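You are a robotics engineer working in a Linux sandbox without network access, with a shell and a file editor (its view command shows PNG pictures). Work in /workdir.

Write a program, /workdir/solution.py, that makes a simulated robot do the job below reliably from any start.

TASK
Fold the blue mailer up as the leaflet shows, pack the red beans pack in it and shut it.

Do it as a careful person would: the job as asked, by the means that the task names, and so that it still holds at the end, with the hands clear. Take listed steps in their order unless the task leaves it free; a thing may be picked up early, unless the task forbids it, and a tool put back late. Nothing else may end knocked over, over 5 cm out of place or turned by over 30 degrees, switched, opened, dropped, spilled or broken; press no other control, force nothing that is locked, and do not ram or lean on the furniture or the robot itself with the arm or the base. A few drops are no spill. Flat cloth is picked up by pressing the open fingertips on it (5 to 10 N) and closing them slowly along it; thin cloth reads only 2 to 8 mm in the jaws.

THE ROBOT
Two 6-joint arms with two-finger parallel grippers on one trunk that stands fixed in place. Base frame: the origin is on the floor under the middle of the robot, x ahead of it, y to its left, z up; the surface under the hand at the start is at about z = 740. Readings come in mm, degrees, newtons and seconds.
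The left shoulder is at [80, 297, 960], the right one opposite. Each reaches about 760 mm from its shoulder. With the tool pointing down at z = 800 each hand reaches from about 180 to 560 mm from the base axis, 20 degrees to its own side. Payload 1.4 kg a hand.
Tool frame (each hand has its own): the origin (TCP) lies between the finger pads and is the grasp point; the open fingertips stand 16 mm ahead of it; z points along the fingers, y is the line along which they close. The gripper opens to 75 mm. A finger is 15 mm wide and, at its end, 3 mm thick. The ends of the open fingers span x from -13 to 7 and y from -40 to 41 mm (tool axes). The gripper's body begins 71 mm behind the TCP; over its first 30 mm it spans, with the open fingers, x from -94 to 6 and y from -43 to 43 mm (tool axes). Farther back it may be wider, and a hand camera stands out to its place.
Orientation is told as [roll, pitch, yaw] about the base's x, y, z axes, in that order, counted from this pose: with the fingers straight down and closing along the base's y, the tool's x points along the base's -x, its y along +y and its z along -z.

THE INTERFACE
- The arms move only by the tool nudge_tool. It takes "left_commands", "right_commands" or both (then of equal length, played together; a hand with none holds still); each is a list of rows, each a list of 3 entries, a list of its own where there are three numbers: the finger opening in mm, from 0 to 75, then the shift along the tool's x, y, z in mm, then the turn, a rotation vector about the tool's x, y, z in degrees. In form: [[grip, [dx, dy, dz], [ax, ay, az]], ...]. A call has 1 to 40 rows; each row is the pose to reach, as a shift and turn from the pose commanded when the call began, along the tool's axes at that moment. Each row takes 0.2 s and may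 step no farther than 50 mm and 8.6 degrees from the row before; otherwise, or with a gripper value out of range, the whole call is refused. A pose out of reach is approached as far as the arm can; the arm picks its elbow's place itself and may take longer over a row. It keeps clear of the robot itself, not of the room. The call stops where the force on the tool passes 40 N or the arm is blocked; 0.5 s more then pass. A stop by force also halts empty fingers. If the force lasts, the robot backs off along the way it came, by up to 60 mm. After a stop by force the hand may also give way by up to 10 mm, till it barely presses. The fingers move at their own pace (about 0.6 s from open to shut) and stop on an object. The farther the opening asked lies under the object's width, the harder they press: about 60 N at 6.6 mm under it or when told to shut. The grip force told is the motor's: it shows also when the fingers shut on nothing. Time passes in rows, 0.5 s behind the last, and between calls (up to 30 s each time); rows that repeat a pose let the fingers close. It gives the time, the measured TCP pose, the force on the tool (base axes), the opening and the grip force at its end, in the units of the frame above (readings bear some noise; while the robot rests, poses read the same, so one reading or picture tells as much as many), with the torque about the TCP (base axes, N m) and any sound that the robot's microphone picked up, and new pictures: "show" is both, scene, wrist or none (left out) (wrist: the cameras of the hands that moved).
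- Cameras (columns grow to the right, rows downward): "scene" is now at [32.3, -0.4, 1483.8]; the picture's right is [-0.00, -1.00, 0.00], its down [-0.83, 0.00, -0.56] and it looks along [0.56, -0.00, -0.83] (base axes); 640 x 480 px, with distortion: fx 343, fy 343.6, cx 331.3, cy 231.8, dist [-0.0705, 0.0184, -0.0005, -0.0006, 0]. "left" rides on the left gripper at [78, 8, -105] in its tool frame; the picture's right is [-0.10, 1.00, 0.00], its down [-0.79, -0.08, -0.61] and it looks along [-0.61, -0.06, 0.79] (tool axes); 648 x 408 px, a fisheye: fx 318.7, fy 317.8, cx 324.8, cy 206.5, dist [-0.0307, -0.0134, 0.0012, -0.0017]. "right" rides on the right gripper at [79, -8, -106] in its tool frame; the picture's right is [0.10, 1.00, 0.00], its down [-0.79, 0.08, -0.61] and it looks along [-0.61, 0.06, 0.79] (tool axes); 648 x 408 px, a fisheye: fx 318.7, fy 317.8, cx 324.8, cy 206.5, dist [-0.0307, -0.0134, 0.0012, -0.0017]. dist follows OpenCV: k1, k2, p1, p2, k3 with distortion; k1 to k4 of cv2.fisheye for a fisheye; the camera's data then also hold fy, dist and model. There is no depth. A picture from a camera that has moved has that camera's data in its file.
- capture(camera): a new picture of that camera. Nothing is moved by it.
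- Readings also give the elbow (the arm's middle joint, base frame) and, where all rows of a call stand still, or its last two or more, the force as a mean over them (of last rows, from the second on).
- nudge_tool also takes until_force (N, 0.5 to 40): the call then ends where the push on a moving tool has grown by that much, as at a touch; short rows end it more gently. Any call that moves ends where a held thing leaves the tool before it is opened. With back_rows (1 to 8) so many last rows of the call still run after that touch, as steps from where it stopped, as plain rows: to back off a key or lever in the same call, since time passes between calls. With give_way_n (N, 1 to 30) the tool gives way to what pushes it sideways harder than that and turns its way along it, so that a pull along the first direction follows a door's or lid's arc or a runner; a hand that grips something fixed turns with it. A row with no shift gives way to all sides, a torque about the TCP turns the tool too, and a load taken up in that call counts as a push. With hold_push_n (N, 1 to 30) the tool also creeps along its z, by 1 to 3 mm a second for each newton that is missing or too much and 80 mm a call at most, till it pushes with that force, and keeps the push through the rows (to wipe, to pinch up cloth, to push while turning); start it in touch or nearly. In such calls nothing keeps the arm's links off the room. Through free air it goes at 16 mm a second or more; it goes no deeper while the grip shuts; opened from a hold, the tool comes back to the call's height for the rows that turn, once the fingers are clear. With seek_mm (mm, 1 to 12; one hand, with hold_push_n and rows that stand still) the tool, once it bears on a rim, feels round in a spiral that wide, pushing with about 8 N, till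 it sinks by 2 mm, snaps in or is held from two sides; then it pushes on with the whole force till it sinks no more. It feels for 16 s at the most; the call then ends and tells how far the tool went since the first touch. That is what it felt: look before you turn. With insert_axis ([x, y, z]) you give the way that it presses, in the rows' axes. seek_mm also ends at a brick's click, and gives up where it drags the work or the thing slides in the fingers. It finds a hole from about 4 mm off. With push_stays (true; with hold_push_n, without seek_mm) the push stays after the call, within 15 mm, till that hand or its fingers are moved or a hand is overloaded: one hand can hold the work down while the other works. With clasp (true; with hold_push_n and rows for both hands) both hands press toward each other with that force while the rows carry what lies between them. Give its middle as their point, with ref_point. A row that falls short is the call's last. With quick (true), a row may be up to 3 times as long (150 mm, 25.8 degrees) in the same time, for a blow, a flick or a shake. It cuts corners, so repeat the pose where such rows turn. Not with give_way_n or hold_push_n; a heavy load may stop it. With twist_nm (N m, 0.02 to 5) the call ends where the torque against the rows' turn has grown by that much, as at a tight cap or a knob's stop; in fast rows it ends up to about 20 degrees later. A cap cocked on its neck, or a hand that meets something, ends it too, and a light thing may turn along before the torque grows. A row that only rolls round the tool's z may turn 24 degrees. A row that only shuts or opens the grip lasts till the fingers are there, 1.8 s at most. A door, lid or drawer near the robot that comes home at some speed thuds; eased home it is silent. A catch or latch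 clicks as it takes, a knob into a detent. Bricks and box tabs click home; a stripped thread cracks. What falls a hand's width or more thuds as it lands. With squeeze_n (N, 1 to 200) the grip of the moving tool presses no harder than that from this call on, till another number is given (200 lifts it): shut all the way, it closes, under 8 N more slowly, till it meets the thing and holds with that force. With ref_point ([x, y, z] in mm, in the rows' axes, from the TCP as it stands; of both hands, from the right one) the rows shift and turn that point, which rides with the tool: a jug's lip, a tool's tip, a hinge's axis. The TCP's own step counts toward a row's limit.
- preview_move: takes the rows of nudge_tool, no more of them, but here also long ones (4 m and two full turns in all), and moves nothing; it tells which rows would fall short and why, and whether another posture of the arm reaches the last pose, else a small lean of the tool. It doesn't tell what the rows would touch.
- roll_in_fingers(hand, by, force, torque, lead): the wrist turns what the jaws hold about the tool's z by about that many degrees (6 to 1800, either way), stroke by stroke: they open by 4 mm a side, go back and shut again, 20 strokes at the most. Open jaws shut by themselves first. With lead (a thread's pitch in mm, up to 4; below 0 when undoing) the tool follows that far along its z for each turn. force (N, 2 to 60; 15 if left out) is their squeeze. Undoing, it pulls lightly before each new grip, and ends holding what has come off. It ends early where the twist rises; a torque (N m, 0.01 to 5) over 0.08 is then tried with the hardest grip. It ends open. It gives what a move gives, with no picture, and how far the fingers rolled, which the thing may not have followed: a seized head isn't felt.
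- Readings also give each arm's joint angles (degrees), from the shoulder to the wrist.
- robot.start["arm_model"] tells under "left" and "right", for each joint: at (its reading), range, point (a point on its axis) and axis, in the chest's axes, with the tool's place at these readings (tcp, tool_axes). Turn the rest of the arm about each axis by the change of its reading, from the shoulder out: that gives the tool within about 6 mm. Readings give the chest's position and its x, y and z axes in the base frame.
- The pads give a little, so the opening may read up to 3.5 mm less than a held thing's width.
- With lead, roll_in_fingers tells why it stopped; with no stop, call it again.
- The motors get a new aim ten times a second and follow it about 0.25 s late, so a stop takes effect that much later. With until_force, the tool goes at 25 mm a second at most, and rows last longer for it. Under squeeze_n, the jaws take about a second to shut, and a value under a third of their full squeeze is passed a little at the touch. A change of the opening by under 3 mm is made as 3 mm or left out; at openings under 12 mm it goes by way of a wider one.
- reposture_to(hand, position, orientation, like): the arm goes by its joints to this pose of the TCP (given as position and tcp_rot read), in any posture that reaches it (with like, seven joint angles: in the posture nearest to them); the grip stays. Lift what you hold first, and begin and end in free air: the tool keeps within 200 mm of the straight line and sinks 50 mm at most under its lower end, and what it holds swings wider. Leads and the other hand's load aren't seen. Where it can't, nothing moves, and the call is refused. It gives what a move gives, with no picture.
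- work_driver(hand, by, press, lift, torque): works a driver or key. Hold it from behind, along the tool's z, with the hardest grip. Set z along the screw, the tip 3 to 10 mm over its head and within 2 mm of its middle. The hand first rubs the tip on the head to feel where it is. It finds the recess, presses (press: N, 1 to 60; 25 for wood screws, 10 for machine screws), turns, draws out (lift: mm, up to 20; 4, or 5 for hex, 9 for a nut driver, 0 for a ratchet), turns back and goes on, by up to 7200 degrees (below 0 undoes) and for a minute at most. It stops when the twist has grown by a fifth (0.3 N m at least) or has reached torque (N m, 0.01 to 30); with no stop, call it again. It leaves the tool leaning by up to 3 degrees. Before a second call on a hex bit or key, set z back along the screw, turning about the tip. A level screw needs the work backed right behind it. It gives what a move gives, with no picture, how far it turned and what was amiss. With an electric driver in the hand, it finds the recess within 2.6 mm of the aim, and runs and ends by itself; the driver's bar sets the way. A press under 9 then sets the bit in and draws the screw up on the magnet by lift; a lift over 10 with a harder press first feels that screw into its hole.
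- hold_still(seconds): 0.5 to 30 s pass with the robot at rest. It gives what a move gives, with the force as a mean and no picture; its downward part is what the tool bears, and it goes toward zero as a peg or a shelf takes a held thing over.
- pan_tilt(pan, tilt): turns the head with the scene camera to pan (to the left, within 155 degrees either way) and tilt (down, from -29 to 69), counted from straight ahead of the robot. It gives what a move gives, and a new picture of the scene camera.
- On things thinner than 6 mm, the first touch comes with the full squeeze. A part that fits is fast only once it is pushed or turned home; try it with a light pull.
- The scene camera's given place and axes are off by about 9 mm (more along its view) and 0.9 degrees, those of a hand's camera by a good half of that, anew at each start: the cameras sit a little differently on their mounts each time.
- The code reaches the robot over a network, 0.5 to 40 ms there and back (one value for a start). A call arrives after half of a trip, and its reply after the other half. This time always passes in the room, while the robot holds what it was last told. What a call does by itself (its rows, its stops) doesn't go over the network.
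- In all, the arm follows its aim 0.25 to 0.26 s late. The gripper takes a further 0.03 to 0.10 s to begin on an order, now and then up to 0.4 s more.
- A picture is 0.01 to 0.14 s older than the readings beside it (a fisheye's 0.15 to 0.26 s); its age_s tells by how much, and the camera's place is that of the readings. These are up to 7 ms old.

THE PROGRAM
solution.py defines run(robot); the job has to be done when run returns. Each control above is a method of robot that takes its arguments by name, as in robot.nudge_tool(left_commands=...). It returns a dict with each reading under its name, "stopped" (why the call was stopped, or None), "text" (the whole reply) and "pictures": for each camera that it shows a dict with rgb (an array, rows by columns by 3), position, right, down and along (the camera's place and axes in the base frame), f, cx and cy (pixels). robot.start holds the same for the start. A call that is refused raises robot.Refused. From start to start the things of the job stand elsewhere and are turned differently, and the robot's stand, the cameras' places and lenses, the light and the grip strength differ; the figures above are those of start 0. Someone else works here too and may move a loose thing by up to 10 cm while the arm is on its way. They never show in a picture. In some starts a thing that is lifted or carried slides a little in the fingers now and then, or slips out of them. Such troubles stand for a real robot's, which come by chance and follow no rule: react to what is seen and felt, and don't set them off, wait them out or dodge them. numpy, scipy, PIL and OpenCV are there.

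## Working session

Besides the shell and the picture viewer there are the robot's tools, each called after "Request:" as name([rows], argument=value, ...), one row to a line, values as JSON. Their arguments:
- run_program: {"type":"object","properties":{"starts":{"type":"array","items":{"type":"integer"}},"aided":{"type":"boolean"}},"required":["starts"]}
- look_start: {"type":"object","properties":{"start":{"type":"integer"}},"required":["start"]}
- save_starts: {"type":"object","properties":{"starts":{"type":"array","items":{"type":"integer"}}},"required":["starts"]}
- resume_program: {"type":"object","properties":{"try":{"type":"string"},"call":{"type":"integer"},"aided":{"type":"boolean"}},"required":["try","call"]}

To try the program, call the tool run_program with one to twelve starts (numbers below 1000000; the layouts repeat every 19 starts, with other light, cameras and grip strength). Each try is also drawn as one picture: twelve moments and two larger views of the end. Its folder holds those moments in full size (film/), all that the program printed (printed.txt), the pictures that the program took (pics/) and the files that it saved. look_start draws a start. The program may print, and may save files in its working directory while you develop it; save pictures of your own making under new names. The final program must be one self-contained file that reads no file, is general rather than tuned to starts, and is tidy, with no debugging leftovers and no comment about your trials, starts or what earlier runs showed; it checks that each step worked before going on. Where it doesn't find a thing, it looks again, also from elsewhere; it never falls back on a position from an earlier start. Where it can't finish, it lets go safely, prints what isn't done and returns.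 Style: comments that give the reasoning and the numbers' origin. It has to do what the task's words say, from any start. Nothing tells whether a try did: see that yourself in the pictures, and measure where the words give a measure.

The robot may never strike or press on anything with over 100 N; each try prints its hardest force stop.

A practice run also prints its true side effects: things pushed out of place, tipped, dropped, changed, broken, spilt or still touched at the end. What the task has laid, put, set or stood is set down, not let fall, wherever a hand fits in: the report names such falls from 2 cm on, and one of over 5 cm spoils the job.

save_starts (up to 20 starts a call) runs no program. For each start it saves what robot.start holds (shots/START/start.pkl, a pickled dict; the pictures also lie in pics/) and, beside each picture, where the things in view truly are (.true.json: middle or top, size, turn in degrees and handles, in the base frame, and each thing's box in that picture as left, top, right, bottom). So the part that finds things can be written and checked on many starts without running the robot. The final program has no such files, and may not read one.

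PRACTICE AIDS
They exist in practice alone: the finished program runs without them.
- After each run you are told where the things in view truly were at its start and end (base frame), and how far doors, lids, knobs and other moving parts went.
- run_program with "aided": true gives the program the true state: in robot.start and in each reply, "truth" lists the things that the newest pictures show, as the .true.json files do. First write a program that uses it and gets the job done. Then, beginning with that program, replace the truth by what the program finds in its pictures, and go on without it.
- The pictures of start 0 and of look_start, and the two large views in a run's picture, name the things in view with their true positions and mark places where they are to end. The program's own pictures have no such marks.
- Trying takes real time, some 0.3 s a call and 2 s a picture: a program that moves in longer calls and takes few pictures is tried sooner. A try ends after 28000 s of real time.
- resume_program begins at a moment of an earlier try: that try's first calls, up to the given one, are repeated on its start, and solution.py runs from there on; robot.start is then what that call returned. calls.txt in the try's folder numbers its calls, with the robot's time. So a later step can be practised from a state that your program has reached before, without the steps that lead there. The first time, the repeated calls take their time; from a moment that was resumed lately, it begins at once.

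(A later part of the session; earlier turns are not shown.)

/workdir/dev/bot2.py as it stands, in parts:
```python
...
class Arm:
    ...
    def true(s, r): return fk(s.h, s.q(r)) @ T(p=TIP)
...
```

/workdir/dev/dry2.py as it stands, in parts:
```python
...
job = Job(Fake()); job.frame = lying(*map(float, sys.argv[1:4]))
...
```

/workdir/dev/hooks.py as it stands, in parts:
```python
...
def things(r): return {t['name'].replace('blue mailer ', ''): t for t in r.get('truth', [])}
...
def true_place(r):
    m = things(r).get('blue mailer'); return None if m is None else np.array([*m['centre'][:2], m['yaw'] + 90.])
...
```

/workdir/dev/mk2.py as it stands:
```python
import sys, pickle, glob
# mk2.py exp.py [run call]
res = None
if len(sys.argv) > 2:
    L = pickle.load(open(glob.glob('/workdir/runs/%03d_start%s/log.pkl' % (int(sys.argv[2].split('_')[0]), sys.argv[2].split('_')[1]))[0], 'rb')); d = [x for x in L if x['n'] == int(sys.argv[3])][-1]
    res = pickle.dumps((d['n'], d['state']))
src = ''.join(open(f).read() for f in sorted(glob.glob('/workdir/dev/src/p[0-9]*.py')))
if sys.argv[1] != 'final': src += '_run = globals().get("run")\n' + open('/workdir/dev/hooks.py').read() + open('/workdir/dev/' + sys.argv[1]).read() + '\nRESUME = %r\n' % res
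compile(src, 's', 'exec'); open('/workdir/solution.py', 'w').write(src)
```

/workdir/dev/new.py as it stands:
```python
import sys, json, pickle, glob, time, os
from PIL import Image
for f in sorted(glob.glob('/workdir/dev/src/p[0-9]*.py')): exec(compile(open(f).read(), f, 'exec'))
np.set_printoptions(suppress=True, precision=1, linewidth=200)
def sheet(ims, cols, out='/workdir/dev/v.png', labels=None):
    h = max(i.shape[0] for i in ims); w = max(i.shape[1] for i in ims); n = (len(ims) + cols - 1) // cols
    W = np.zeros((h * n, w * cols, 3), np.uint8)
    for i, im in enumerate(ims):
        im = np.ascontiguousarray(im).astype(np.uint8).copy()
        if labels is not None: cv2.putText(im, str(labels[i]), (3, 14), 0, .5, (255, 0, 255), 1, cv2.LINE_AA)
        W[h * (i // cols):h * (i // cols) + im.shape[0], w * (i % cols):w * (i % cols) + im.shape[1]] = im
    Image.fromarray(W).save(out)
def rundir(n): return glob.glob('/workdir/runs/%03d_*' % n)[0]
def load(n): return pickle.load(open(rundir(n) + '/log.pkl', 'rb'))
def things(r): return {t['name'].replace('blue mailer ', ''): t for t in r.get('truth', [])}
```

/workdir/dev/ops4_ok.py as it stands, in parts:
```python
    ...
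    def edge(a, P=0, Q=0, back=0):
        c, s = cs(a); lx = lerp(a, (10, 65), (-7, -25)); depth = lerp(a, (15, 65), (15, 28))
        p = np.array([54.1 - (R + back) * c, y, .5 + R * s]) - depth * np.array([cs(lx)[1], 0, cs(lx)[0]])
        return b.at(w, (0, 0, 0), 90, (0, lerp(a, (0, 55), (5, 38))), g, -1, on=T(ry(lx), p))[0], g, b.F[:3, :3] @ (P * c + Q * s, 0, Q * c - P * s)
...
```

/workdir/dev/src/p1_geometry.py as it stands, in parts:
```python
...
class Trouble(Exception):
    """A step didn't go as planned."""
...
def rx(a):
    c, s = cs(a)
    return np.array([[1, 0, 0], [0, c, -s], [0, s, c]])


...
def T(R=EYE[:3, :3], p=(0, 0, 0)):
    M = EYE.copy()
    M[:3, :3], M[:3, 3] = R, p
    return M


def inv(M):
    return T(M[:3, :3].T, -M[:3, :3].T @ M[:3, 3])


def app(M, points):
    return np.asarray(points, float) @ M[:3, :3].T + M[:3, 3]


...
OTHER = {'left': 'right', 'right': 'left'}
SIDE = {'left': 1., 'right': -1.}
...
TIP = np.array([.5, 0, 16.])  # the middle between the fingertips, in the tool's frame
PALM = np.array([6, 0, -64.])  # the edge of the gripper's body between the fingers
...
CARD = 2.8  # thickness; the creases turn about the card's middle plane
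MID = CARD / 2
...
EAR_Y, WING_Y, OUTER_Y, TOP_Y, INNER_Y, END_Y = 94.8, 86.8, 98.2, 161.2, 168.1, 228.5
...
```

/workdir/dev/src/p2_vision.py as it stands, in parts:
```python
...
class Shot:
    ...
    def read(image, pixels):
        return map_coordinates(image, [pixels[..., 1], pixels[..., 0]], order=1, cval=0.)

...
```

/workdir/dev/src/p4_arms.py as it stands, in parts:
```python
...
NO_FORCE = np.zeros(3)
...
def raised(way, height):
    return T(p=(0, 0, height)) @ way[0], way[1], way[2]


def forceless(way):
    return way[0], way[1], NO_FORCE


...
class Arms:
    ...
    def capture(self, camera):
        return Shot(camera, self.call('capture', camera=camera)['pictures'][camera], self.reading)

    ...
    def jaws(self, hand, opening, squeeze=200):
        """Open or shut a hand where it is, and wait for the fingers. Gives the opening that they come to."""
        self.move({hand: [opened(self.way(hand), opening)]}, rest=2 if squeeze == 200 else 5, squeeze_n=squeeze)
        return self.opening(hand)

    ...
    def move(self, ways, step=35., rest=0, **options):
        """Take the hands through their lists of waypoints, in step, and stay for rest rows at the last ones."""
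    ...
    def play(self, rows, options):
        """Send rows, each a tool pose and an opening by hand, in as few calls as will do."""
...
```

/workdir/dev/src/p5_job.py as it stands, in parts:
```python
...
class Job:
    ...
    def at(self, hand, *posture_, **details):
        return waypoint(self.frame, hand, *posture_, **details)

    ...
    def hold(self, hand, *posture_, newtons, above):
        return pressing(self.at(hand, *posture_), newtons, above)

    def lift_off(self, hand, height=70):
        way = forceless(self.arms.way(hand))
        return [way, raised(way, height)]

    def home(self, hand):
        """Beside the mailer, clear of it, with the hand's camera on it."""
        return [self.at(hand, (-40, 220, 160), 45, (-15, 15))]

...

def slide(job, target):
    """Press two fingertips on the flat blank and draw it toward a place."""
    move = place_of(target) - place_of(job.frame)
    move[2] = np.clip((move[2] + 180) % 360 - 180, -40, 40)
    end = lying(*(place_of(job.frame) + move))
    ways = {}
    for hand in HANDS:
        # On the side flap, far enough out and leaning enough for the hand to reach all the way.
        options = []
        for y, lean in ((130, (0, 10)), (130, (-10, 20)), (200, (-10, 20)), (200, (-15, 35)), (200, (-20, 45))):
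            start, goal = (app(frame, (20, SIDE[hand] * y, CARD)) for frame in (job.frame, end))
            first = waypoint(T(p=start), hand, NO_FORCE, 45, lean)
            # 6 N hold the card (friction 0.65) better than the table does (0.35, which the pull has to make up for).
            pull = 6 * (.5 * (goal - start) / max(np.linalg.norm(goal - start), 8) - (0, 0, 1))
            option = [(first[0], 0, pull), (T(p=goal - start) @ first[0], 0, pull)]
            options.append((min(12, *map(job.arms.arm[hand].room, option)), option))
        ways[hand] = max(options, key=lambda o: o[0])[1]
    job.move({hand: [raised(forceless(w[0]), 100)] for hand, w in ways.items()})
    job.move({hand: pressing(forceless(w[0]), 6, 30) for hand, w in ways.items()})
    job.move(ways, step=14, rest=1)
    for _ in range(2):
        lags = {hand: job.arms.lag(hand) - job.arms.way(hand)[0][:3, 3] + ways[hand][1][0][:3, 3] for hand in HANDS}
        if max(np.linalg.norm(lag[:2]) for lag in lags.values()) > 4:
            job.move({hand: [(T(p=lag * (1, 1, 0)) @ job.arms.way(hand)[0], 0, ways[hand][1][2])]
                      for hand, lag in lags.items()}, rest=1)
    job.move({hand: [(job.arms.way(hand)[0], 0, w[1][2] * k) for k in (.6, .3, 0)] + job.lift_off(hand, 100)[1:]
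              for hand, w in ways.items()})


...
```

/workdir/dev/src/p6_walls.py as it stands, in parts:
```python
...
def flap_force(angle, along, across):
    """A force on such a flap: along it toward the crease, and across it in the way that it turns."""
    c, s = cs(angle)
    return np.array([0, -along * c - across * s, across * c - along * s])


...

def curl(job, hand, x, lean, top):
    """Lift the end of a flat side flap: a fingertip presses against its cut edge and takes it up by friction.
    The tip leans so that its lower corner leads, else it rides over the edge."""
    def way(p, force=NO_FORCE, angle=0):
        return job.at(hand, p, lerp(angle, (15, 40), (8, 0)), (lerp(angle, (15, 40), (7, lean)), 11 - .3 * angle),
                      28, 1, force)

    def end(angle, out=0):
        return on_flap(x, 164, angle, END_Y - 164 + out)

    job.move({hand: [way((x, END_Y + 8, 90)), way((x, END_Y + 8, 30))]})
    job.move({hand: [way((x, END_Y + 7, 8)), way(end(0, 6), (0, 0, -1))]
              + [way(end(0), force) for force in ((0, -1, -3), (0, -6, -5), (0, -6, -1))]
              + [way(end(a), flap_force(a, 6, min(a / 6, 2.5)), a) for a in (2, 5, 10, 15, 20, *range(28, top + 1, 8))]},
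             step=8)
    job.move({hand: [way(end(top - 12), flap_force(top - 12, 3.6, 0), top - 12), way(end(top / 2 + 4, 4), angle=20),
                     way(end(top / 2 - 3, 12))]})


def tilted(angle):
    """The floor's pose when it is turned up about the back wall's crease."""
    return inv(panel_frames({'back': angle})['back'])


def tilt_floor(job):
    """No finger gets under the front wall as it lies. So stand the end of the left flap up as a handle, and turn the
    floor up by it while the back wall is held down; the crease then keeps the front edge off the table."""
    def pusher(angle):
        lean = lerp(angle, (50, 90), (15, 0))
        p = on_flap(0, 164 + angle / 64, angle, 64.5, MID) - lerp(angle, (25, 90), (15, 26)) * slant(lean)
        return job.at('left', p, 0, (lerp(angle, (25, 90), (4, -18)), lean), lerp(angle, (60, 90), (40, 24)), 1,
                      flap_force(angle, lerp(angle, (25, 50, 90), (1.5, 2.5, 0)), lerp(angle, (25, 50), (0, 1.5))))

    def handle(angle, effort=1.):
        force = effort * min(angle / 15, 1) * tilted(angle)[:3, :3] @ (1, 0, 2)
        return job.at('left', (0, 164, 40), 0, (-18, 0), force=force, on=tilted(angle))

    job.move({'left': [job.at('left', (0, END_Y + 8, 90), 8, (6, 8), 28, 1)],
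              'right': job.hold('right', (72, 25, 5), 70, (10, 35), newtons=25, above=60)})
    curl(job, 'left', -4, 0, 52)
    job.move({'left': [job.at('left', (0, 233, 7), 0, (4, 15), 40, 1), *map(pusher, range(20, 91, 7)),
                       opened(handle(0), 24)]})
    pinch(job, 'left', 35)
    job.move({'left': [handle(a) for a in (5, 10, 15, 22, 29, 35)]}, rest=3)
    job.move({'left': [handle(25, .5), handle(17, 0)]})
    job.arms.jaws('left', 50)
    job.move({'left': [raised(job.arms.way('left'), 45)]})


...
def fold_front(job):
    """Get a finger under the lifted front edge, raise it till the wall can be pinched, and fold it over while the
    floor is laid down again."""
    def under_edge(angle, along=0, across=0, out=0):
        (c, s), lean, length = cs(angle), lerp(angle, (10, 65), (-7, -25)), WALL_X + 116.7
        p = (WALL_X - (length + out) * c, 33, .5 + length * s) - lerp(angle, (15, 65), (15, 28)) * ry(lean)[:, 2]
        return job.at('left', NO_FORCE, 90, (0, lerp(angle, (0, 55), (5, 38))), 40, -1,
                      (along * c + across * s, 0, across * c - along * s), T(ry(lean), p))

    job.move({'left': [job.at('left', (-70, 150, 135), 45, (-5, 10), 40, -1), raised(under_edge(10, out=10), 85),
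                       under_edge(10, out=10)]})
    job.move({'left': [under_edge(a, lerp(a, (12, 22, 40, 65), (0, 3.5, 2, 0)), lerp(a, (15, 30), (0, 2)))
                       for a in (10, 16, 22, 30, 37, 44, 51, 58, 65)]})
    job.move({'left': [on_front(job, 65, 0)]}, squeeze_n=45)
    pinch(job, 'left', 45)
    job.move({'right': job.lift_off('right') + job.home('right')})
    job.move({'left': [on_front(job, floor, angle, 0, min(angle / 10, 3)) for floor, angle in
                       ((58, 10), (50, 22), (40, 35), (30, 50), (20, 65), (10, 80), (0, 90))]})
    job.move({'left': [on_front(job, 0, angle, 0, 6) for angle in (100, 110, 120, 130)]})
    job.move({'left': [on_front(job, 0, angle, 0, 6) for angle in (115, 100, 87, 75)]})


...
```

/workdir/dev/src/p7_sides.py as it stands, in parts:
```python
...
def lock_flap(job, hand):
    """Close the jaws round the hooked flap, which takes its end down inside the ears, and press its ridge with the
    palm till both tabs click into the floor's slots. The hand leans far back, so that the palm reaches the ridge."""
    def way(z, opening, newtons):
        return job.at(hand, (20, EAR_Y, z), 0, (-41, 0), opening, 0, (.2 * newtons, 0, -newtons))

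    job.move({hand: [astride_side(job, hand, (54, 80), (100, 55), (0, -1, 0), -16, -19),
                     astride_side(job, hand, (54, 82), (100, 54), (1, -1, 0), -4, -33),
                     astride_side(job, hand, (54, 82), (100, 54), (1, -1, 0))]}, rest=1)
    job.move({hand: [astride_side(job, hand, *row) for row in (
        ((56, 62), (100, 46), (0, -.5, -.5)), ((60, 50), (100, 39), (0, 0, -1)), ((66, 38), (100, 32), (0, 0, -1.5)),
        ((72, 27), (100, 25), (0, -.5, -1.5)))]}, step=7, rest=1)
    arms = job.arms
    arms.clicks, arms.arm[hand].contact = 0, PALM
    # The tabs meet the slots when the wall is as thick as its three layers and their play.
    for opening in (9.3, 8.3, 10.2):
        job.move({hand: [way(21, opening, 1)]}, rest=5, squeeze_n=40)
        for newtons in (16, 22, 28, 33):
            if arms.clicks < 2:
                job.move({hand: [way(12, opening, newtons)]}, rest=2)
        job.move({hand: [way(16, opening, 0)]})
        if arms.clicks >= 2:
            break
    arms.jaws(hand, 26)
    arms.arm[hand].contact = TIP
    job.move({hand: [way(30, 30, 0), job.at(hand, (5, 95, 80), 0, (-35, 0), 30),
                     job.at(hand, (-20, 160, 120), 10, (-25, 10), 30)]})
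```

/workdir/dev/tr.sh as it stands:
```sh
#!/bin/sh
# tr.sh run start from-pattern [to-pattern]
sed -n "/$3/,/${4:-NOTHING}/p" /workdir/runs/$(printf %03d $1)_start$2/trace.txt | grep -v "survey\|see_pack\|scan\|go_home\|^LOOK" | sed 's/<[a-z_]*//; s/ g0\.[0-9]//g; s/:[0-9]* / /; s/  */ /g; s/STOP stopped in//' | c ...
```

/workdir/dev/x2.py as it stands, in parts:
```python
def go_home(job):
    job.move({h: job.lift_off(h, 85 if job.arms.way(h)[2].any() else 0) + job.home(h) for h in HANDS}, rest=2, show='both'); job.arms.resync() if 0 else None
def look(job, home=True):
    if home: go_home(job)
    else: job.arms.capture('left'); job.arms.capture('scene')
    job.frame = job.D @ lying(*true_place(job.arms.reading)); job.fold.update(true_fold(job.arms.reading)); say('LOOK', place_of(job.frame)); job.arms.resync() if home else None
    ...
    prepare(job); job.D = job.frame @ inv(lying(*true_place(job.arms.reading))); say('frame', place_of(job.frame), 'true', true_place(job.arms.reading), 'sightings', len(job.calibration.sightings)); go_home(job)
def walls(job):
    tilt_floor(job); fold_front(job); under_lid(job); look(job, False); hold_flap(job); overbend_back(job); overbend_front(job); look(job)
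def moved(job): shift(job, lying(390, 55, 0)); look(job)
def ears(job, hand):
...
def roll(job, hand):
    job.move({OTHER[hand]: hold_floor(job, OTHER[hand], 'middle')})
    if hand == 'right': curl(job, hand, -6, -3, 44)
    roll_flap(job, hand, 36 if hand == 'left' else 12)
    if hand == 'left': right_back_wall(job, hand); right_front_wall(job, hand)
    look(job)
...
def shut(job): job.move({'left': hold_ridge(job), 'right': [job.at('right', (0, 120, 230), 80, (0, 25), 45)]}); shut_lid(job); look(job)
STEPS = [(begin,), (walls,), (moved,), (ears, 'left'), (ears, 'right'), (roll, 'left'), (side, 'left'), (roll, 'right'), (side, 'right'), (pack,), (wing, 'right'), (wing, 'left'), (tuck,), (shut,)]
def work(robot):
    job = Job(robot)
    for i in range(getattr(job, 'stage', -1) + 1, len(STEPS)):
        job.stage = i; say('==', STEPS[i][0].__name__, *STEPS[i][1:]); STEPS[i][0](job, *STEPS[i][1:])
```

```bash
cd /workdir/dev
python3 - <<'E'
import re
p='src/p6_walls.py'; s=open(p).read()
a=s.index('def curl('); b=s.index('def tilted(')
s=s[:a]+'''def curl(job, hand):
    """Break the last crease of a flat side flap. One fingertip presses against the cut edge and takes it up by
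    friction, while the other bears on the card by that crease; else the one 7 mm behind it may yield instead.
    The tips lean so that their lower corners lead, or they would ride over the edge."""
    def way(angle, tilt, force=NO_FORCE, out=0, z=.5):
        crease = T(p=(0, INNER_Y - 1, MID))
        return job.at(hand, (0, END_Y + out, z), 8, (7, tilt), 56, 1, force, crease @ T(rx(angle)) @ inv(crease))

    holder = OTHER[hand]
    job.move({holder: job.hold(holder, (0, 85, 5), 0, (0, 30), newtons=25, above=70),
              hand: [way(0, 11, out=8, z=90), way(0, 11, out=8, z=30)]})
    job.move({hand: [way(0, 11, out=7, z=8), way(0, 11, (0, 0, -1), 6)]
              + [way(0, 11, force) for force in ((0, -1, -3), (0, -6, -5), (0, -8, -3))]}, step=8)
    job.move({hand: [way(a, 2, flap_force(a, 8, -3)) for a in (0, 4, 8, 14, 20)]}, step=8)
    job.move({hand: [way(a, 2, flap_force(a, 8, -3)) for a in (27, 34)]}, step=8)
    job.move({hand: [way(43, 12, flap_force(43, 7, 0)), way(52, 24, flap_force(52, 6, 1.5))]}, step=8)
    job.move({hand: [way(40, 24, flap_force(40, 3.6, 0)), way(30, 24, out=4), way(23, 24, out=12), way(10, 20, out=14, z=70)]})


'''+s[b:]
s=s.replace('''    job.move({'left': [job.at('left', (0, END_Y + 8, 90), 8, (6, 8), 28, 1)],
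              'right': job.hold('right', (72, 25, 5), 70, (10, 35), newtons=25, above=60)})
    curl(job, 'left', -4, 0, 52)
''','''    job.move({'left': [job.at('left', (0, 240, z), 0, (4, 15), 40, 1) for z in (90, 30)],
              'right': job.hold('right', (72, 25, 5), 70, (10, 35), newtons=25, above=60)})
''')
open(p,'w').write(s)

p='src/p5_job.py'; s=open(p).read()
s=s.replace("return [self.at(hand, (-40, 220, 160), 45, (-15, 15))]","return [self.at(hand, (-25, 190, 155), 75, (-12, 10), 75)]")
s=s.replace('''        for y, lean in ((130, (0, 10)), (130, (-10, 20)), (200, (-10, 20)), (200, (-15, 35)), (200, (-20, 45))):
            start, goal = (app(frame, (20, SIDE[hand] * y, CARD)) for frame in (job.frame, end))
''','''        for x, y, *lean in SLIDE_SPOTS:
            start, goal = (app(frame, (x, SIDE[hand] * y, CARD)) for frame in (job.frame, end))
''')
s=s.replace('''        # On the side flap, far enough out and leaning enough for the hand to reach all the way.
''','')
s=s.replace('''            options.append((min(12, *map(job.arms.arm[hand].room, option)), option))
''','''            options.append((min(12, (start[0] - 270) / 2, *map(job.arms.arm[hand].room, option)), option))
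''')
s=s.replace('''def slide(job, target):''','''# Where a hand may press, and how it leans: one of these is in its reach all the way and clear of the robot's beam.
SLIDE_SPOTS = [(20, 130, 0, 10), (20, 130, -10, 20), (20, 200, -10, 20), (20, 200, -15, 35), (20, 200, -20, 45),
               (85, 125, 0, 10), (85, 125, -10, 25), (85, 125, -15, 40), (175, 120, -10, 25), (175, 120, -20, 40)]


def slide(job, target):''')
open(p,'w').write(s)

p='src/p7_sides.py'; s=open(p).read()
a=s.index('    arms = job.arms\n    arms.clicks')
s=s[:a]+'''    arms, holder = job.arms, OTHER[hand]
    # The closing jaws centre the wall between them, so the mailer has to be free to follow.
    job.move({hand: [way(22, 18, 1, -4)]}, rest=1)
    job.move({holder: job.lift_off(holder, 85) + job.home(holder)})
    arms.clicks, arms.arm[hand].contact = 0, PALM
    # The tabs meet the slots when the wall is as thick as its three layers and their play.
    for opening in (9.8, 9.2, 10.3):
        job.move({hand: [way(21, 18, 1)]}, rest=1)
        arms.jaws(hand, opening)
        for newtons in range(4, 33, 4):
            if arms.clicks < 2 and abs(arms.opening(hand) - opening) < 1:
                job.move({hand: [way(13, opening, newtons)]}, rest=2)
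        if arms.clicks >= 2:
            break
        job.move({hand: [way(21, opening, 1)]})
    arms.jaws(hand, 26)
    job.move({hand: [way(16, 26, 0)]})
    arms.arm[hand].contact = TIP
    job.move({hand: [way(30, 30, 0), job.at(hand, (5, 95, 80), 0, (-35, 0), 30),
                     job.at(hand, (-20, 160, 120), 10, (-25, 10), 30)]})


'''
s=s.replace('''    def way(z, opening, newtons):
        return job.at(hand, (20, EAR_Y, z),''','''    def way(z, opening, newtons, out=0):
        return job.at(hand, (20, EAR_Y + out, z),''')
open(p,'w').write(s)
E
python3 - <<'E'
s=open('/workdir/dev/x2.py').read()
s=s.replace("def walls(job):","def curls(job, hand): curl(job, hand); look(job)\ndef walls(job):")
s=s.replace("    if hand == 'right': curl(job, hand, -6, -3, 44)\n","")
s=s.replace("STEPS = [(begin,), (walls,)","STEPS = [(begin,), (curls, 'right'), (curls, 'left'), (walls,)")
s=s.replace("else: job.arms.capture('left'); job.arms.capture('scene')","else: job.move({'left': job.home('left')}, rest=2, show='both')")
s=s.replace("STEPS[i][0](job, *STEPS[i][1:])","STEPS[i][0](job, *STEPS[i][1:]); check(job, STEPS[i][0].__name__, *STEPS[i][1:])")
s=s.replace("def work(robot):",'''def check(job, name, h=''):
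    f = lambda k: job.fold.get((h + ' ' + k).strip(), 0)
    ok = {'curls': lambda: f('inner') > max(7, f('top')), 'walls': lambda: min(f('front'), f('back')) > 78, 'ears': lambda: min(f('front ear'), f('back ear')) > 75,
          'roll': lambda: f('inner') > 70, 'side': lambda: f('top') > 75 and f('outer') > 85, 'wing': lambda: f('wing') > 75, 'tuck': lambda: f('tuck') > 35, 'shut': lambda: f('lid') > 85,
          'pack': lambda: np.linalg.norm(np.array(things(job.arms.reading)['red beans pack']['centre'][:2]) - true_place(job.arms.reading)[:2]) < 15}.get(name, lambda: True)()
    if not ok: raise Trouble('check ' + name + ' ' + h)
def work(robot):''')
open('/workdir/dev/x2.py','w').write(s)
open('/workdir/dev/x4.py','w').write(s+"\nSTEPS = STEPS[:3]\n")
E
python3 mk2.py x2.py; python3 dry2.py 330 60 0 "curls(job,'right'); curls(job,'left'); walls(job); moved(job); ears(job,'left'); ears(job,'right'); roll(job,'left'); side(job,'left'); roll(job,'right'); side(job,'right'); pack(job); wing(job,'right'); wing(job,'left'); tuck(job); shut(job)"; cat lay.py | head -20
```

```text
from util import *
exec(open('vis.py').read())
ims=[]
for s in range(19):
    p='/workdir/shots/%d/pics/000_scene'%s
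    c=loadpic(p); d=json.load(open(p+'.true.json'))
    d=d if isinstance(d,list) else d['things']
    t={x['name']:x for x in d}
    k=.3
    im=topview(c,campose(c),T(p=(0,0,740)),50,900,-600,700,k)
    im=np.ascontiguousarray(im)
    px=lambda x,y:(int((700-y)*k),int((900-x)*k))
    for sy in (300,-300): cv2.circle(im,px(60,sy),int(500*k),(255,0,255),1)
    cv2.line(im,px(50,0),px(900,0),(0,255,0),1)
    m=t['blue mailer']; q=t['red beans pack']
    print(s,m['centre'][:2],m['yaw']+90,q['centre'][:2],q['yaw'],q['size'],m['size'])
    ims.append(im)
sheet(ims,4,labels=list(range(19)))Traceback (most recent call last):
  File "/workdir/dev/dry2.py", line 23, in <module>
    try: exec(sys.argv[4], ns)
         ~~~~^^^^^^^^^^^^^^^^^
  File "<string>", line 1, in <module>
  File "<string>", line 1477, in pack
  File "<string>", line 941, in load_pack
  File "<string>", line 902, in take_pack
ValueError: not enough values to unpack (expected 1, got 0)
```

```bash
cd /workdir/dev; python3 dry2.py 330 60 0 "curls(job,'right'); curls(job,'left'); walls(job); moved(job); ears(job,'left'); ears(job,'right'); roll(job,'left'); side(job,'left'); roll(job,'right'); side(job,'right'); wing(job,'right'); wing(job,'left'); tuck(job); shut(job)"
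cat > t.py <<'E'
exec(open('new.py').read())
for s in range(19):
    d=json.load(open('/workdir/shots/%d/pics/000_scene.true.json'%s)); d=d if isinstance(d,list) else d['things']
    m={x['name']:x for x in d}['blue mailer']; print(s, *m['centre'][:2], (m['yaw']+90+180)%360-180)
E
python3 t.py > lays.txt; while read s x y w; do echo "start $s $x $y $w: $(python3 dry2.py $x $y $w "
for h in HANDS: a = job.arms.arm[h]; a.way = job.aside(h)[0]; a.command = a.way[0] @ T(p=-TIP)
slide(job, lying(np.clip($x,322,338),60,0))" | tail -n +2 | tr '\n' ';')"; done < lays.txt
```

```text
Traceback (most recent call last):
  File "/workdir/dev/dry2.py", line 23, in <module>
    try: exec(sys.argv[4], ns)
         ~~~~^^^^^^^^^^^^^^^^^
  File "<string>", line 1, in <module>
  File "<string>", line 1480, in shut
  File "<string>", line 1393, in shut_lid
  File "<string>", line 667, in move
Trouble: the right hand can't reach

sim 415
fold_front l n53 J14@52 other 57@13 beam 16@16 table 34@42
overbend_front r n31 J47@0 other 148@27 beam 18@11 table 50@19
right_back_wall l n22 J4@5 other 109@11 beam 143@0 table 108@14
lock_flap r n16 J43@15 other 17@9 beam 119@0 table 21@0
lock_flap l n16 J42@15 other -1@9 beam 116@0 table 21@0
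start 0 393.0 253.0 8.0: 
start 1 235.0 17.0 -5.0: 
start 2 304.0 165.0 12.0: 
start 3 418.0 151.0 -1.0: 
start 4 366.0 226.0 -16.0: 
start 5 416.0 208.0 31.0: 
start 6 401.0 187.0 30.0:   File "/workdir/dev/dry2.py", line 23, in <module>;    try: exec(sys.argv[4], ns);         ~~~~^^^^^^^^^^^^^^^^^;  File "<string>", line 3, in <module>;  File "<string>", line 839, in slide;  File "<string>", line 667, in move;Trouble: the right hand can't reach;;sim 0;
start 7 409.0 271.0 15.0:   File "/workdir/dev/dry2.py", line 23, in <module>;    try: exec(sys.argv[4], ns);         ~~~~^^^^^^^^^^^^^^^^^;  File "<string>", line 3, in <module>;  File "<string>", line 839, in slide;  File "<string>", line 667, in move;Trouble: the right hand can't reach;;sim 0;
start 8 355.0 300.0 18.0: 
start 9 250.0 99.0 4.0: 
start 10 285.0 150.0 7.0: 
start 11 293.0 136.0 10.0: 
start 12 370.0 148.0 -27.0: 
start 13 281.0 134.0 5.0: 
start 14 374.0 299.0 30.0: 
start 15 471.0 140.0 16.0:   File "/workdir/dev/dry2.py", line 23, in <module>;    try: exec(sys.argv[4], ns);         ~~~~^^^^^^^^^^^^^^^^^;  File "<string>", line 3, in <module>;  File "<string>", line 839, in slide;  File "<string>", line 667, in move;Trouble: the right hand can't reach;;sim 0;
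start 16 404.0 290.0 -26.0: 
start 17 364.0 163.0 -9.0: 
start 18 321.0 96.0 16.0: 
```

```bash
cd /workdir/dev; python3 - <<'E'
p='src/p5_job.py'; s=open(p).read()
s=s.replace('''            options.append((min(12, (start[0] - 270) / 2, *map(job.arms.arm[hand].room, option)), option))
''','''            least = min(map(job.arms.arm[hand].room, option + [raised(forceless(first), 80)]))
            options.append((min(least, 12, (start[0] - 270) / 2), option))
''').replace("job.move({hand: [raised(forceless(w[0]), 100)]","job.move({hand: [raised(forceless(w[0]), 80)]")
open(p,'w').write(s)
E
python3 mk2.py x2.py
while read s x y w; do echo "start $s $x $y $w: $(python3 dry2.py $x $y $w "
for h in HANDS: a = job.arms.arm[h]; a.way = job.aside(h)[0]; a.command = a.way[0] @ T(p=-TIP)
slide(job, lying(np.clip($x,322,338),60,0))" | grep -v "^sim\|^  " | tr '\n' ';')"; done < lays.txt | grep -v ": $"
for x in 360 370 380 390; do echo "== $x"; python3 dry2.py $x 55 0 "ears(job,'left'); ears(job,'right'); roll(job,'left'); side(job,'left'); roll(job,'right'); side(job,'right'); wing(job,'right'); wing(job,'left'); tuck(job); shut(job)" | grep -v "^  "; done
```

```text
== 360
sim 304
ears l n21 J44@0 other 111@10 beam 5@20 table 26@14
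go_home l n21 J42@20 other 93@6 beam 10@0 table 26@0
lock_flap r n16 J44@15 other 15@9 beam 92@0 table 21@0
lock_flap l n16 J40@0 other -6@9 beam 89@0 table 21@0
== 370
sim 304
ears l n21 J45@0 other 113@10 beam 15@20 table 26@14
go_home l n21 J42@20 other 94@6 beam 20@0 table 26@0
lock_flap r n16 J44@15 other 16@9 beam 101@0 table 21@0
lock_flap l n16 J42@15 other -4@9 beam 98@0 table 21@0
== 380
sim 304
lock_flap r n16 J43@15 other 16@9 beam 110@0 table 21@0
lock_flap l n16 J42@15 other -3@9 beam 107@0 table 21@0
== 390
Traceback (most recent call last):
Trouble: the right hand can't reach

sim 277
right_back_wall l n22 J4@5 other 109@11 beam 143@0 table 108@14
lock_flap r n16 J43@15 other 17@9 beam 119@0 table 21@0
lock_flap l n16 J42@15 other -1@9 beam 116@0 table 21@0
```

```bash
cd /workdir/dev; python3 - <<'E'
p='src/p5_job.py'; s=open(p).read()
s=s.replace('''    def lift_off(self, hand, height=70):
        way = forceless(self.arms.way(hand))
        return [way, raised(way, height)]
''','''    def lift_off(self, hand, distance=100):
        """Stop pushing and draw back along the fingers, through the room that they take up already."""
        pose, opening, _ = self.arms.way(hand)
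        return [(pose @ T(p=(0, 0, -d)), opening, NO_FORCE) for d in (0, distance)]
''').replace("job.lift_off(hand, 100)[1:]","job.lift_off(hand, 80)[1:]")
open(p,'w').write(s)
E
sed -i "s/job.lift_off(holder, 85)/job.lift_off(holder)/" src/p7_sides.py; sed -i "s/job.lift_off('right') + job.home/job.lift_off('right', 70) + job.home/" src/p6_walls.py
sed -i "s/job.lift_off(h, 85 if/job.lift_off(h, 100 if/; s/lying(390, 55, 0)/lying(381, 55, 0)/" x2.py; (cat x2.py; echo; echo "STEPS = STEPS[:3]") > x4.py
python3 mk2.py x2.py; python3 dry2.py 330 60 0 "curls(job,'right'); curls(job,'left'); walls(job); moved(job); ears(job,'left'); ears(job,'right'); roll(job,'left'); side(job,'left'); roll(job,'right'); side(job,'right'); wing(job,'right'); wing(job,'left'); tuck(job); shut(job)"
while read s x y w; do echo "start $s $x $y $w: $(python3 dry2.py $x $y $w "
for h in HANDS: a = job.arms.arm[h]; a.way = job.aside(h)[0]; a.command = a.way[0] @ T(p=-TIP)
slide(job, lying(np.clip($x,322,338),60,0))" | grep -v "^sim\|^  " | tr '\n' ';')"; done < lays.txt | grep -v ": $"; python3 mk2.py x4.py
```

```text
sim 441
fold_front l n53 J14@52 other 57@13 beam 16@16 table 34@42
overbend_front r n31 J47@0 other 148@27 beam 18@11 table 50@19
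```

Request:
run_program(starts=[1,6,12,15], aided=true)

```text
start 1: the program ran to its end; ended at 121 s after 47 calls; force stops 0; side effects: none; picture: runs/069_start1/film.png
truly, at the start (base frame, mm): blue mailer middle [235.0, 17.0, 741.0], turned -95.0 degrees; red beans pack middle [430.0, -180.0, 758.0], turned -151.0 degrees; blue mailer inside top [239.0, 17.0, 743.0], turned -95.0 degrees; blue mailer left back ear middle [330.0, 128.0, 741.0], turned to 0.0 degrees (shut 90.0, open 0.0); blue mailer left outer wall middle [248.0, 147.0, 741.0], turned to -0.0 degrees (shut 90.0, open 0.0); blue mailer right back ear middle [308.0, -109.0, 741.0], turned to 0.0 degrees (shut 90.0, open 0.0); blue mailer back wall middle [321.0, 9.0, 741.0], turned to -0.0 degrees (shut 90.0, open 0.0); blue mailer right lid wing middle [394.0, -108.0, 741.0], turned to 0.0 degrees (shut 90.0, open 0.0); blue mailer left wall top middle [251.0, 181.0, 741.0], turned to 0.0 degrees (shut 90.0, open 0.0); blue mailer left lid wing middle [415.0, 111.0, 741.0], turned to 0.0 degrees (shut 90.0, open 0.0); blue mailer left inner wall middle [254.0, 216.0, 741.0], turned to 0.0 degrees (shut 90.0, open 0.0); blue mailer right inner wall middle [217.0, -181.0, 741.0], turned to 0.0 degrees (shut 90.0, open 0.0); blue mailer right wall top middle [220.0, -147.0, 741.0], turned to 0.0 degrees (shut 90.0, open 0.0); blue mailer lid middle [404.0, 1.0, 741.0], turned to -0.0 degrees (shut 90.0, open 0.0); blue mailer right outer wall middle [223.0, -112.0, 741.0], turned to -0.0 degrees (shut 90.0, open 0.0); blue mailer left front ear middle [163.0, 143.0, 741.0], turned to -0.0 degrees (shut 90.0, open 0.0)
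truly, at the end (base frame, mm): blue mailer middle [321.0, 70.0, 741.0], turned -90.0 degrees; red beans pack middle [508.0, -202.0, 758.0], turned -178.0 degrees; blue mailer inside top [325.0, 70.0, 743.0], turned -90.0 degrees; blue mailer right inner wall middle [322.0, -129.0, 748.0], turned to 11.3 degrees (shut 90.0, open 0.0); blue mailer left inner wall middle [320.0, 268.0, 749.0], turned to 12.8 degrees (shut 90.0, open 0.0); blue mailer right wall top middle [322.0, -95.0, 742.0], turned to 0.3 degrees (shut 90.0, open 0.0); blue mailer left wall top middle [320.0, 235.0, 742.0], turned to 0.3 degrees (shut 90.0, open 0.0); blue mailer right outer wall middle [322.0, -60.0, 742.0], turned to 0.0 degrees (shut 90.0, open 0.0); blue mailer left outer wall middle [320.0, 200.0, 742.0], turned to 0.1 degrees (shut 90.0, open 0.0); blue mailer right front ear middle [238.0, -49.0, 742.0], turned to 0.0 degrees (shut 90.0, open 0.0); blue mailer left front ear middle [236.0, 188.0, 742.0], turned to 0.0 degrees (shut 90.0, open 0.0); blue mailer left back ear middle [404.0, 189.0, 742.0], turned to 0.0 degrees (shut 90.0, open 0.0); blue mailer right back ear middle [406.0, -48.0, 742.0], turned to 0.0 degrees (shut 90.0, open 0.0); blue mailer front wall middle [236.0, 69.0, 742.0], turned to 0.0 degrees (shut 90.0, open 0.0); blue mailer left lid wing middle [490.0, 181.0, 742.0], turned to 0.0 degrees (shut 90.0, open 0.0); blue mailer right lid wing middle [491.0, -39.0, 742.0], turned to 0.0 degrees (shut 90.0, open 0.0)
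truly, parts that move: blue mailer left back ear turns from 90 (shut) to 0 (open) degrees: 0 at the start, 0 to 0 on the way, 0 at the end; blue mailer left outer wall turns from 90 (shut) to 0 (open) degrees: -0 at the start, -0 to 0.1 on the way, 0.1 at the end; blue mailer right back ear turns from 90 (shut) to 0 (open) degrees: 0 at the start, 0 to 0 on the way, 0 at the end; blue mailer back wall turns from 90 (shut) to 0 (open) degrees: -0 at the start, -0 to -0 on the way, 0 at the end; blue mailer right lid wing turns from 90 (shut) to 0 (open) degrees: 0 at the start, 0 to 0 on the way, 0 at the end; blue mailer left wall top turns from 90 (shut) to 0 (open) degrees: 0 at the start, 0 to 14.4 on the way, 0.3 at the end; blue mailer left lid wing turns from 90 (shut) to 0 (open) degrees: 0 at the start, 0 to 0 on the way, 0 at the end; blue mailer left inner wall turns from 90 (shut) to 0 (open) degrees: 0 at the start, 0 to 34.1 on the way, 12.8 at the end
real 159

start 6: the program ran to its end; ended at 143 s after 56 calls; force stops 0; side effects: none; picture: runs/069_start6/film.png
truly, at the start (base frame, mm): blue mailer middle [401.0, 187.0, 741.0], turned -60.0 degrees; red beans pack middle [488.0, -203.0, 758.0], turned -96.0 degrees; blue mailer inside top [404.0, 189.0, 743.0], turned -60.0 degrees; blue mailer left outer wall middle [336.0, 300.0, 741.0], turned to -0.0 degrees (shut 90.0, open 0.0); blue mailer front wall middle [327.0, 144.0, 741.0], turned to 0.0 degrees (shut 90.0, open 0.0); blue mailer back wall middle [475.0, 229.0, 741.0], turned to -0.0 degrees (shut 90.0, open 0.0); blue mailer left front ear middle [269.0, 248.0, 741.0], turned to -0.0 degrees (shut 90.0, open 0.0); blue mailer left back ear middle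 [415.0, 332.0, 741.0], turned to 0.0 degrees (shut 90.0, open 0.0); blue mailer left wall top middle [319.0, 330.0, 741.0], turned to 0.0 degrees (shut 90.0, open 0.0); carrying knob middle [382.0, -391.0, 755.0], turned -90.0 degrees; toothpick cup middle [402.0, -471.0, 774.0], turned -90.0 degrees; blue mailer left inner wall middle [302.0, 360.0, 741.0], turned to 0.0 degrees (shut 90.0, open 0.0); blue mailer lid middle [548.0, 271.0, 741.0], turned to -0.0 degrees (shut 90.0, open 0.0); blue mailer right outer wall middle [465.0, 74.0, 741.0], turned to -0.0 degrees (shut 90.0, open 0.0); cayenne shaker middle [472.0, -401.0, 774.0], turned -90.0 degrees; blue mailer left lid wing middle [493.0, 367.0, 741.0], turned to 0.0 degrees (shut 90.0, open 0.0)
truly, at the end (base frame, mm): blue mailer middle [340.0, 55.0, 741.0], turned -89.0 degrees; red beans pack middle [507.0, -222.0, 758.0], turned 179.0 degrees; blue mailer inside top [344.0, 55.0, 743.0], turned -89.0 degrees; blue mailer right inner wall middle [344.0, -144.0, 747.0], turned to 9.8 degrees (shut 90.0, open 0.0); blue mailer left inner wall middle [336.0, 253.0, 748.0], turned to 11.8 degrees (shut 90.0, open 0.0); blue mailer right wall top middle [343.0, -110.0, 742.0], turned to 0.2 degrees (shut 90.0, open 0.0); blue mailer left wall top middle [337.0, 220.0, 742.0], turned to 0.4 degrees (shut 90.0, open 0.0); blue mailer right outer wall middle [343.0, -75.0, 742.0], turned to 0.0 degrees (shut 90.0, open 0.0); blue mailer left outer wall middle [338.0, 185.0, 742.0], turned to 0.0 degrees (shut 90.0, open 0.0); blue mailer right front ear middle [258.0, -65.0, 742.0], turned to 0.0 degrees (shut 90.0, open 0.0); blue mailer left front ear middle [254.0, 172.0, 742.0], turned to 0.0 degrees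 (shut 90.0, open 0.0); blue mailer right back ear middle [427.0, -62.0, 742.0], turned to 0.0 degrees (shut 90.0, open 0.0); blue mailer left back ear middle [422.0, 175.0, 742.0], turned to 0.0 degrees (shut 90.0, open 0.0); blue mailer front wall middle [255.0, 53.0, 742.0], turned to 0.0 degrees (shut 90.0, open 0.0); blue mailer right lid wing middle [512.0, -52.0, 742.0], turned to 0.0 degrees (shut 90.0, open 0.0); blue mailer left lid wing middle [508.0, 168.0, 742.0], turned to 0.0 degrees (shut 90.0, open 0.0)
truly, parts that move: blue mailer left outer wall turns from 90 (shut) to 0 (open) degrees: -0 at the start, -0 to -0 on the way, 0 at the end; blue mailer front wall turns from 90 (shut) to 0 (open) degrees: 0 at the start, 0 to 0 on the way, 0 at the end; blue mailer back wall turns from 90 (shut) to 0 (open) degrees: -0 at the start, -0 to -0 on the way, 0 at the end; blue mailer left front ear turns from 90 (shut) to 0 (open) degrees: -0 at the start, -0 to -0 on the way, 0 at the end; blue mailer left back ear turns from 90 (shut) to 0 (open) degrees: 0 at the start, 0 to 0 on the way, 0 at the end; blue mailer left wall top turns from 90 (shut) to 0 (open) degrees: 0 at the start, 0 to 14.3 on the way, 0.4 at the end; blue mailer left inner wall turns from 90 (shut) to 0 (open) degrees: 0 at the start, 0 to 32.2 on the way, 11.8 at the end; blue mailer lid turns from 90 (shut) to 0 (open) degrees: -0 at the start, -0 to -0 on the way, -0 at the end
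real 189

start 12: the program ran to its end; ended at 138 s after 53 calls; force stops 0; side effects: none; picture: runs/069_start12/film.png
truly, at the start (base frame, mm): blue mailer middle [370.0, 148.0, 741.0], turned -117.0 degrees; red beans pack middle [538.0, -183.0, 758.0], turned -120.0 degrees; blue mailer inside top [373.0, 146.0, 743.0], turned -117.0 degrees; blue mailer front wall middle [294.0, 187.0, 741.0], turned to 0.0 degrees (shut 90.0, open 0.0); toothpick cup middle [402.0, -421.0, 774.0], turned -90.0 degrees; carrying knob middle [382.0, -341.0, 755.0], turned -90.0 degrees; blue mailer right front ear middle [240.0, 82.0, 741.0], turned to -0.0 degrees (shut 90.0, open 0.0); blue mailer left front ear middle [350.0, 292.0, 741.0], turned to -0.0 degrees (shut 90.0, open 0.0); blue mailer right outer wall middle [310.0, 33.0, 741.0], turned to -0.0 degrees (shut 90.0, open 0.0); cayenne shaker middle [472.0, -351.0, 774.0], turned -90.0 degrees; blue mailer left outer wall middle [430.0, 263.0, 741.0], turned to -0.0 degrees (shut 90.0, open 0.0); blue mailer right wall top middle [294.0, 2.0, 741.0], turned to 0.0 degrees (shut 90.0, open 0.0); blue mailer back wall middle [446.0, 109.0, 741.0], turned to -0.0 degrees (shut 90.0, open 0.0); blue mailer right back ear middle [390.0, 4.0, 741.0], turned to 0.0 degrees (shut 90.0, open 0.0); blue mailer left wall top middle [446.0, 294.0, 741.0], turned to 0.0 degrees (shut 90.0, open 0.0); blue mailer right inner wall middle [278.0, -29.0, 741.0], turned to 0.0 degrees (shut 90.0, open 0.0)
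truly, at the end (base frame, mm): blue mailer middle [342.0, 67.0, 741.0], turned -91.0 degrees; red beans pack middle [515.0, -210.0, 758.0], turned -179.0 degrees; blue mailer inside top [346.0, 67.0, 743.0], turned -91.0 degrees; blue mailer right inner wall middle [339.0, -131.0, 748.0], turned to 11.0 degrees (shut 90.0, open 0.0); blue mailer left inner wall middle [346.0, 265.0, 748.0], turned to 11.3 degrees (shut 90.0, open 0.0); blue mailer right wall top middle [339.0, -98.0, 742.0], turned to 0.3 degrees (shut 90.0, open 0.0); blue mailer left wall top middle [345.0, 232.0, 742.0], turned to 0.3 degrees (shut 90.0, open 0.0); blue mailer right outer wall middle [340.0, -63.0, 742.0], turned to 0.0 degrees (shut 90.0, open 0.0); blue mailer left outer wall middle [345.0, 197.0, 742.0], turned to 0.1 degrees (shut 90.0, open 0.0); blue mailer right front ear middle [256.0, -50.0, 742.0], turned to 0.0 degrees (shut 90.0, open 0.0); blue mailer left front ear middle [260.0, 187.0, 742.0], turned to 0.0 degrees (shut 90.0, open 0.0); blue mailer right back ear middle [424.0, -53.0, 742.0], turned to 0.0 degrees (shut 90.0, open 0.0); blue mailer left back ear middle [428.0, 184.0, 742.0], turned to 0.0 degrees (shut 90.0, open 0.0); blue mailer front wall middle [257.0, 69.0, 742.0], turned to 0.0 degrees (shut 90.0, open 0.0); carrying knob middle [382.0, -341.0, 755.0], turned -90.0 degrees; blue mailer right lid wing middle [510.0, -46.0, 742.0], turned to 0.0 degrees (shut 90.0, open 0.0)
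truly, parts that move: blue mailer front wall turns from 90 (shut) to 0 (open) degrees: 0 at the start, 0 to 0 on the way, 0 at the end; blue mailer right front ear turns from 90 (shut) to 0 (open) degrees: -0 at the start, -0 to -0 on the way, 0 at the end; blue mailer left front ear turns from 90 (shut) to 0 (open) degrees: -0 at the start, -0 to -0 on the way, 0 at the end; blue mailer right outer wall turns from 90 (shut) to 0 (open) degrees: -0 at the start, -0 to -0 on the way, 0 at the end; blue mailer left outer wall turns from 90 (shut) to 0 (open) degrees: -0 at the start, -0 to 0.1 on the way, 0.1 at the end; blue mailer right wall top turns from 90 (shut) to 0 (open) degrees: 0 at the start, 0 to 14.7 on the way, 0.3 at the end; blue mailer back wall turns from 90 (shut) to 0 (open) degrees: -0 at the start, -0 to -0 on the way, 0 at the end; blue mailer right back ear turns from 90 (shut) to 0 (open) degrees: 0 at the start, 0 to 0 on the way, 0 at the end
real 179

start 15: the program ran to its end; ended at 137 s after 52 calls; force stops 0; side effects: none; picture: runs/069_start15/film.png
truly, at the start (base frame, mm): blue mailer middle [471.0, 140.0, 741.0], turned -74.0 degrees; red beans pack middle [515.0, -162.0, 758.0], turned -169.0 degrees; blue mailer inside top [475.0, 141.0, 743.0], turned -74.0 degrees; blue mailer left front ear middle [357.0, 230.0, 741.0], turned to -0.0 degrees (shut 90.0, open 0.0); blue mailer front wall middle [390.0, 115.0, 741.0], turned to 0.0 degrees (shut 90.0, open 0.0); blue mailer left outer wall middle [434.0, 264.0, 741.0], turned to -0.0 degrees (shut 90.0, open 0.0); blue mailer left wall top middle [425.0, 298.0, 741.0], turned to 0.0 degrees (shut 90.0, open 0.0); toothpick cup middle [452.0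, -421.0, 774.0], turned -90.0 degrees; blue mailer left inner wall middle [415.0, 330.0, 741.0], turned to 0.0 degrees (shut 90.0, open 0.0); carrying knob middle [432.0, -341.0, 755.0], turned -90.0 degrees; blue mailer right front ear middle [424.0, 2.0, 741.0], turned to -0.0 degrees (shut 90.0, open 0.0); blue mailer left back ear middle [518.0, 277.0, 741.0], turned to 0.0 degrees (shut 90.0, open 0.0); blue mailer back wall middle [553.0, 164.0, 741.0], turned to -0.0 degrees (shut 90.0, open 0.0); blue mailer right outer wall middle [508.0, 15.0, 741.0], turned to -0.0 degrees (shut 90.0, open 0.0); cayenne shaker middle [522.0, -351.0, 774.0], turned -90.0 degrees; blue mailer right wall top middle [518.0, -19.0, 741.0], turned to 0.0 degrees (shut 90.0, open 0.0)
truly, at the end (base frame, mm): blue mailer middle [348.0, 63.0, 741.0], turned -89.0 degrees; red beans pack middle [512.0, -215.0, 758.0], turned 180.0 degrees; blue mailer inside top [352.0, 63.0, 743.0], turned -89.0 degrees; blue mailer left inner wall middle [344.0, 261.0, 748.0], turned to 11.5 degrees (shut 90.0, open 0.0); blue mailer right inner wall middle [353.0, -136.0, 747.0], turned to 9.9 degrees (shut 90.0, open 0.0); blue mailer left wall top middle [345.0, 228.0, 742.0], turned to 0.3 degrees (shut 90.0, open 0.0); blue mailer right wall top middle [352.0, -102.0, 742.0], turned to 0.3 degrees (shut 90.0, open 0.0); blue mailer left outer wall middle [345.0, 193.0, 742.0], turned to 0.0 degrees (shut 90.0, open 0.0); blue mailer right outer wall middle [351.0, -67.0, 742.0], turned to 0.0 degrees (shut 90.0, open 0.0); blue mailer left front ear middle [261.0, 180.0, 742.0], turned to 0.0 degrees (shut 90.0, open 0.0); blue mailer right front ear middle [267.0, -58.0, 742.0], turned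 to 0.0 degrees (shut 90.0, open 0.0); blue mailer left back ear middle [430.0, 183.0, 742.0], turned to 0.0 degrees (shut 90.0, open 0.0); blue mailer right back ear middle [435.0, -54.0, 742.0], turned to 0.0 degrees (shut 90.0, open 0.0); blue mailer front wall middle [263.0, 61.0, 742.0], turned to 0.0 degrees (shut 90.0, open 0.0); blue mailer left lid wing middle [515.0, 177.0, 742.0], turned to 0.0 degrees (shut 90.0, open 0.0); blue mailer right lid wing middle [520.0, -44.0, 742.0], turned to 0.0 degrees (shut 90.0, open 0.0)
truly, parts that move: blue mailer left front ear turns from 90 (shut) to 0 (open) degrees: -0 at the start, -0 to -0 on the way, 0 at the end; blue mailer front wall turns from 90 (shut) to 0 (open) degrees: 0 at the start, 0 to 0 on the way, 0 at the end; blue mailer left outer wall turns from 90 (shut) to 0 (open) degrees: -0 at the start, -0 to -0 on the way, 0 at the end; blue mailer left wall top turns from 90 (shut) to 0 (open) degrees: 0 at the start, 0 to 14.4 on the way, 0.3 at the end; blue mailer left inner wall turns from 90 (shut) to 0 (open) degrees: 0 at the start, 0 to 31.9 on the way, 11.5 at the end; blue mailer right front ear turns from 90 (shut) to 0 (open) degrees: -0 at the start, -0 to -0 on the way, 0 at the end; blue mailer left back ear turns from 90 (shut) to 0 (open) degrees: 0 at the start, 0 to 0 on the way, 0 at the end; blue mailer back wall turns from 90 (shut) to 0 (open) degrees: -0 at the start, -0 to -0 on the way, 0 at the end
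real 175
```

```bash
cd /workdir/dev; for s in 6 15; do W=150 ./tr.sh 69 $s "== curls right" | grep -v "resync"; done; grep -h "^frame" /workdir/runs/069_*/trace.txt
```

```text
== curls right
43 111 curl l(-6 92 1) e(-6 7 -4) F(-2 -1 27) r(-6 210 36) e(-2 0 -0) F(0 -1 2) g56.0 | M(340 55 741)1 t0 
44 113 curl r(-3 198 5) e(1 -3 -1) F(-4 10 3) g56.8 | 
45 115 curl r(-3 196 12) e(1 -3 -1) F(-5 9 6) g56.8 | ri=12 rt=7 
46 116 curl r(-3 192 20) e(1 -3 -0) F(-4 8 8) g56.8 | ri=23 rt=9 
47 118 curl r(-3 185 31) e(1 4 -6) F(2 4 2) g56.8 | ri=28 rt=14 
48 119 curl r(-4 202 88) e(-1 -0 0) F(0 -1 -1) g56.0 | ri=10 rt=0 
== curls left
50 130 curl l(-5 211 33) e(-1 1 -3) F(0 -0 1) g56.0 r(-6 91 -1) e(-6 6 -6) F(-2 0 26) | 
51 132 curl l(-5 198 7) e(-1 -3 1) F(2 8 5) g56.6 | 
52 133 curl l(-4 196 13) e(-1 -3 -1) F(-4 8 6) g56.6 | li=12 lt=6 
53 135 curl l(-4 192 20) e(-1 -3 -1) F(-3 7 9) g56.6 | li=24 lt=9 
54 136 curl l(-4 182 34) e(-1 1 -3) F(4 4 2) g56.6 | li=32 lt=14 
55 138 curl l(-2 202 86) e(1 -0 -2) F(-1 0 -2) g56.0 | li=12 lt=0 
== curls right
39 105 curl l(-4 89 -1) e(-4 4 -6) F(-0 -2 24) r(-6 210 35) e(-3 0 -1) F(-1 -1 2) g55.5 | M(348 63 741)1 t0 
40 107 curl r(-4 198 5) e(-0 -3 -1) F(-6 10 5) g56.2 | 
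41 109 curl r(-4 195 12) e(0 -3 -1) F(-5 11 6) g56.2 | ri=12 rt=7 
42 110 curl r(-4 192 20) e(0 -3 -1) F(-5 9 8) g56.2 | ri=23 rt=9 
43 111 curl r(-3 184 31) e(0 3 -6) F(4 3 1) g56.0 | ri=29 rt=14 
44 113 curl r(-4 202 86) e(-1 -0 -2) F(-1 -1 -3) g55.5 | ri=10 rt=0 
== curls left
46 124 curl l(-5 209 35) e(-1 -0 -1) F(-0 0 1) g57.8 r(-8 91 -3) e(-8 6 -8) F(-1 1 27) | 
47 126 curl l(-4 199 6) e(-0 -2 -1) F(-2 9 5) g55.5 | 
48 127 curl l(-3 196 12) e(1 -2 -1) F(-3 9 7) g55.5 | li=12 lt=7 
49 128 curl l(-3 193 20) e(1 -2 -1) F(-1 7 9) g55.5 | li=24 lt=9 
50 130 curl l(-2 183 34) e(1 2 -3) F(5 4 2) g55.5 | li=32 lt=14 
51 132 curl l(-3 203 87) e(-0 0 -0) F(-1 -1 -2) g55.0 | li=12 lt=0 
frame [319.8  60.2  -1.5] true [321.  70.   0.] sightings 21
frame [338.8  63.   -1.8] true [342.  67.  -1.] sightings 22
frame [343.4  63.    1.8] true [348.  63.   1.] sightings 22
frame [341.7  61.2   1.7] true [340.  55.   1.] sightings 22
```

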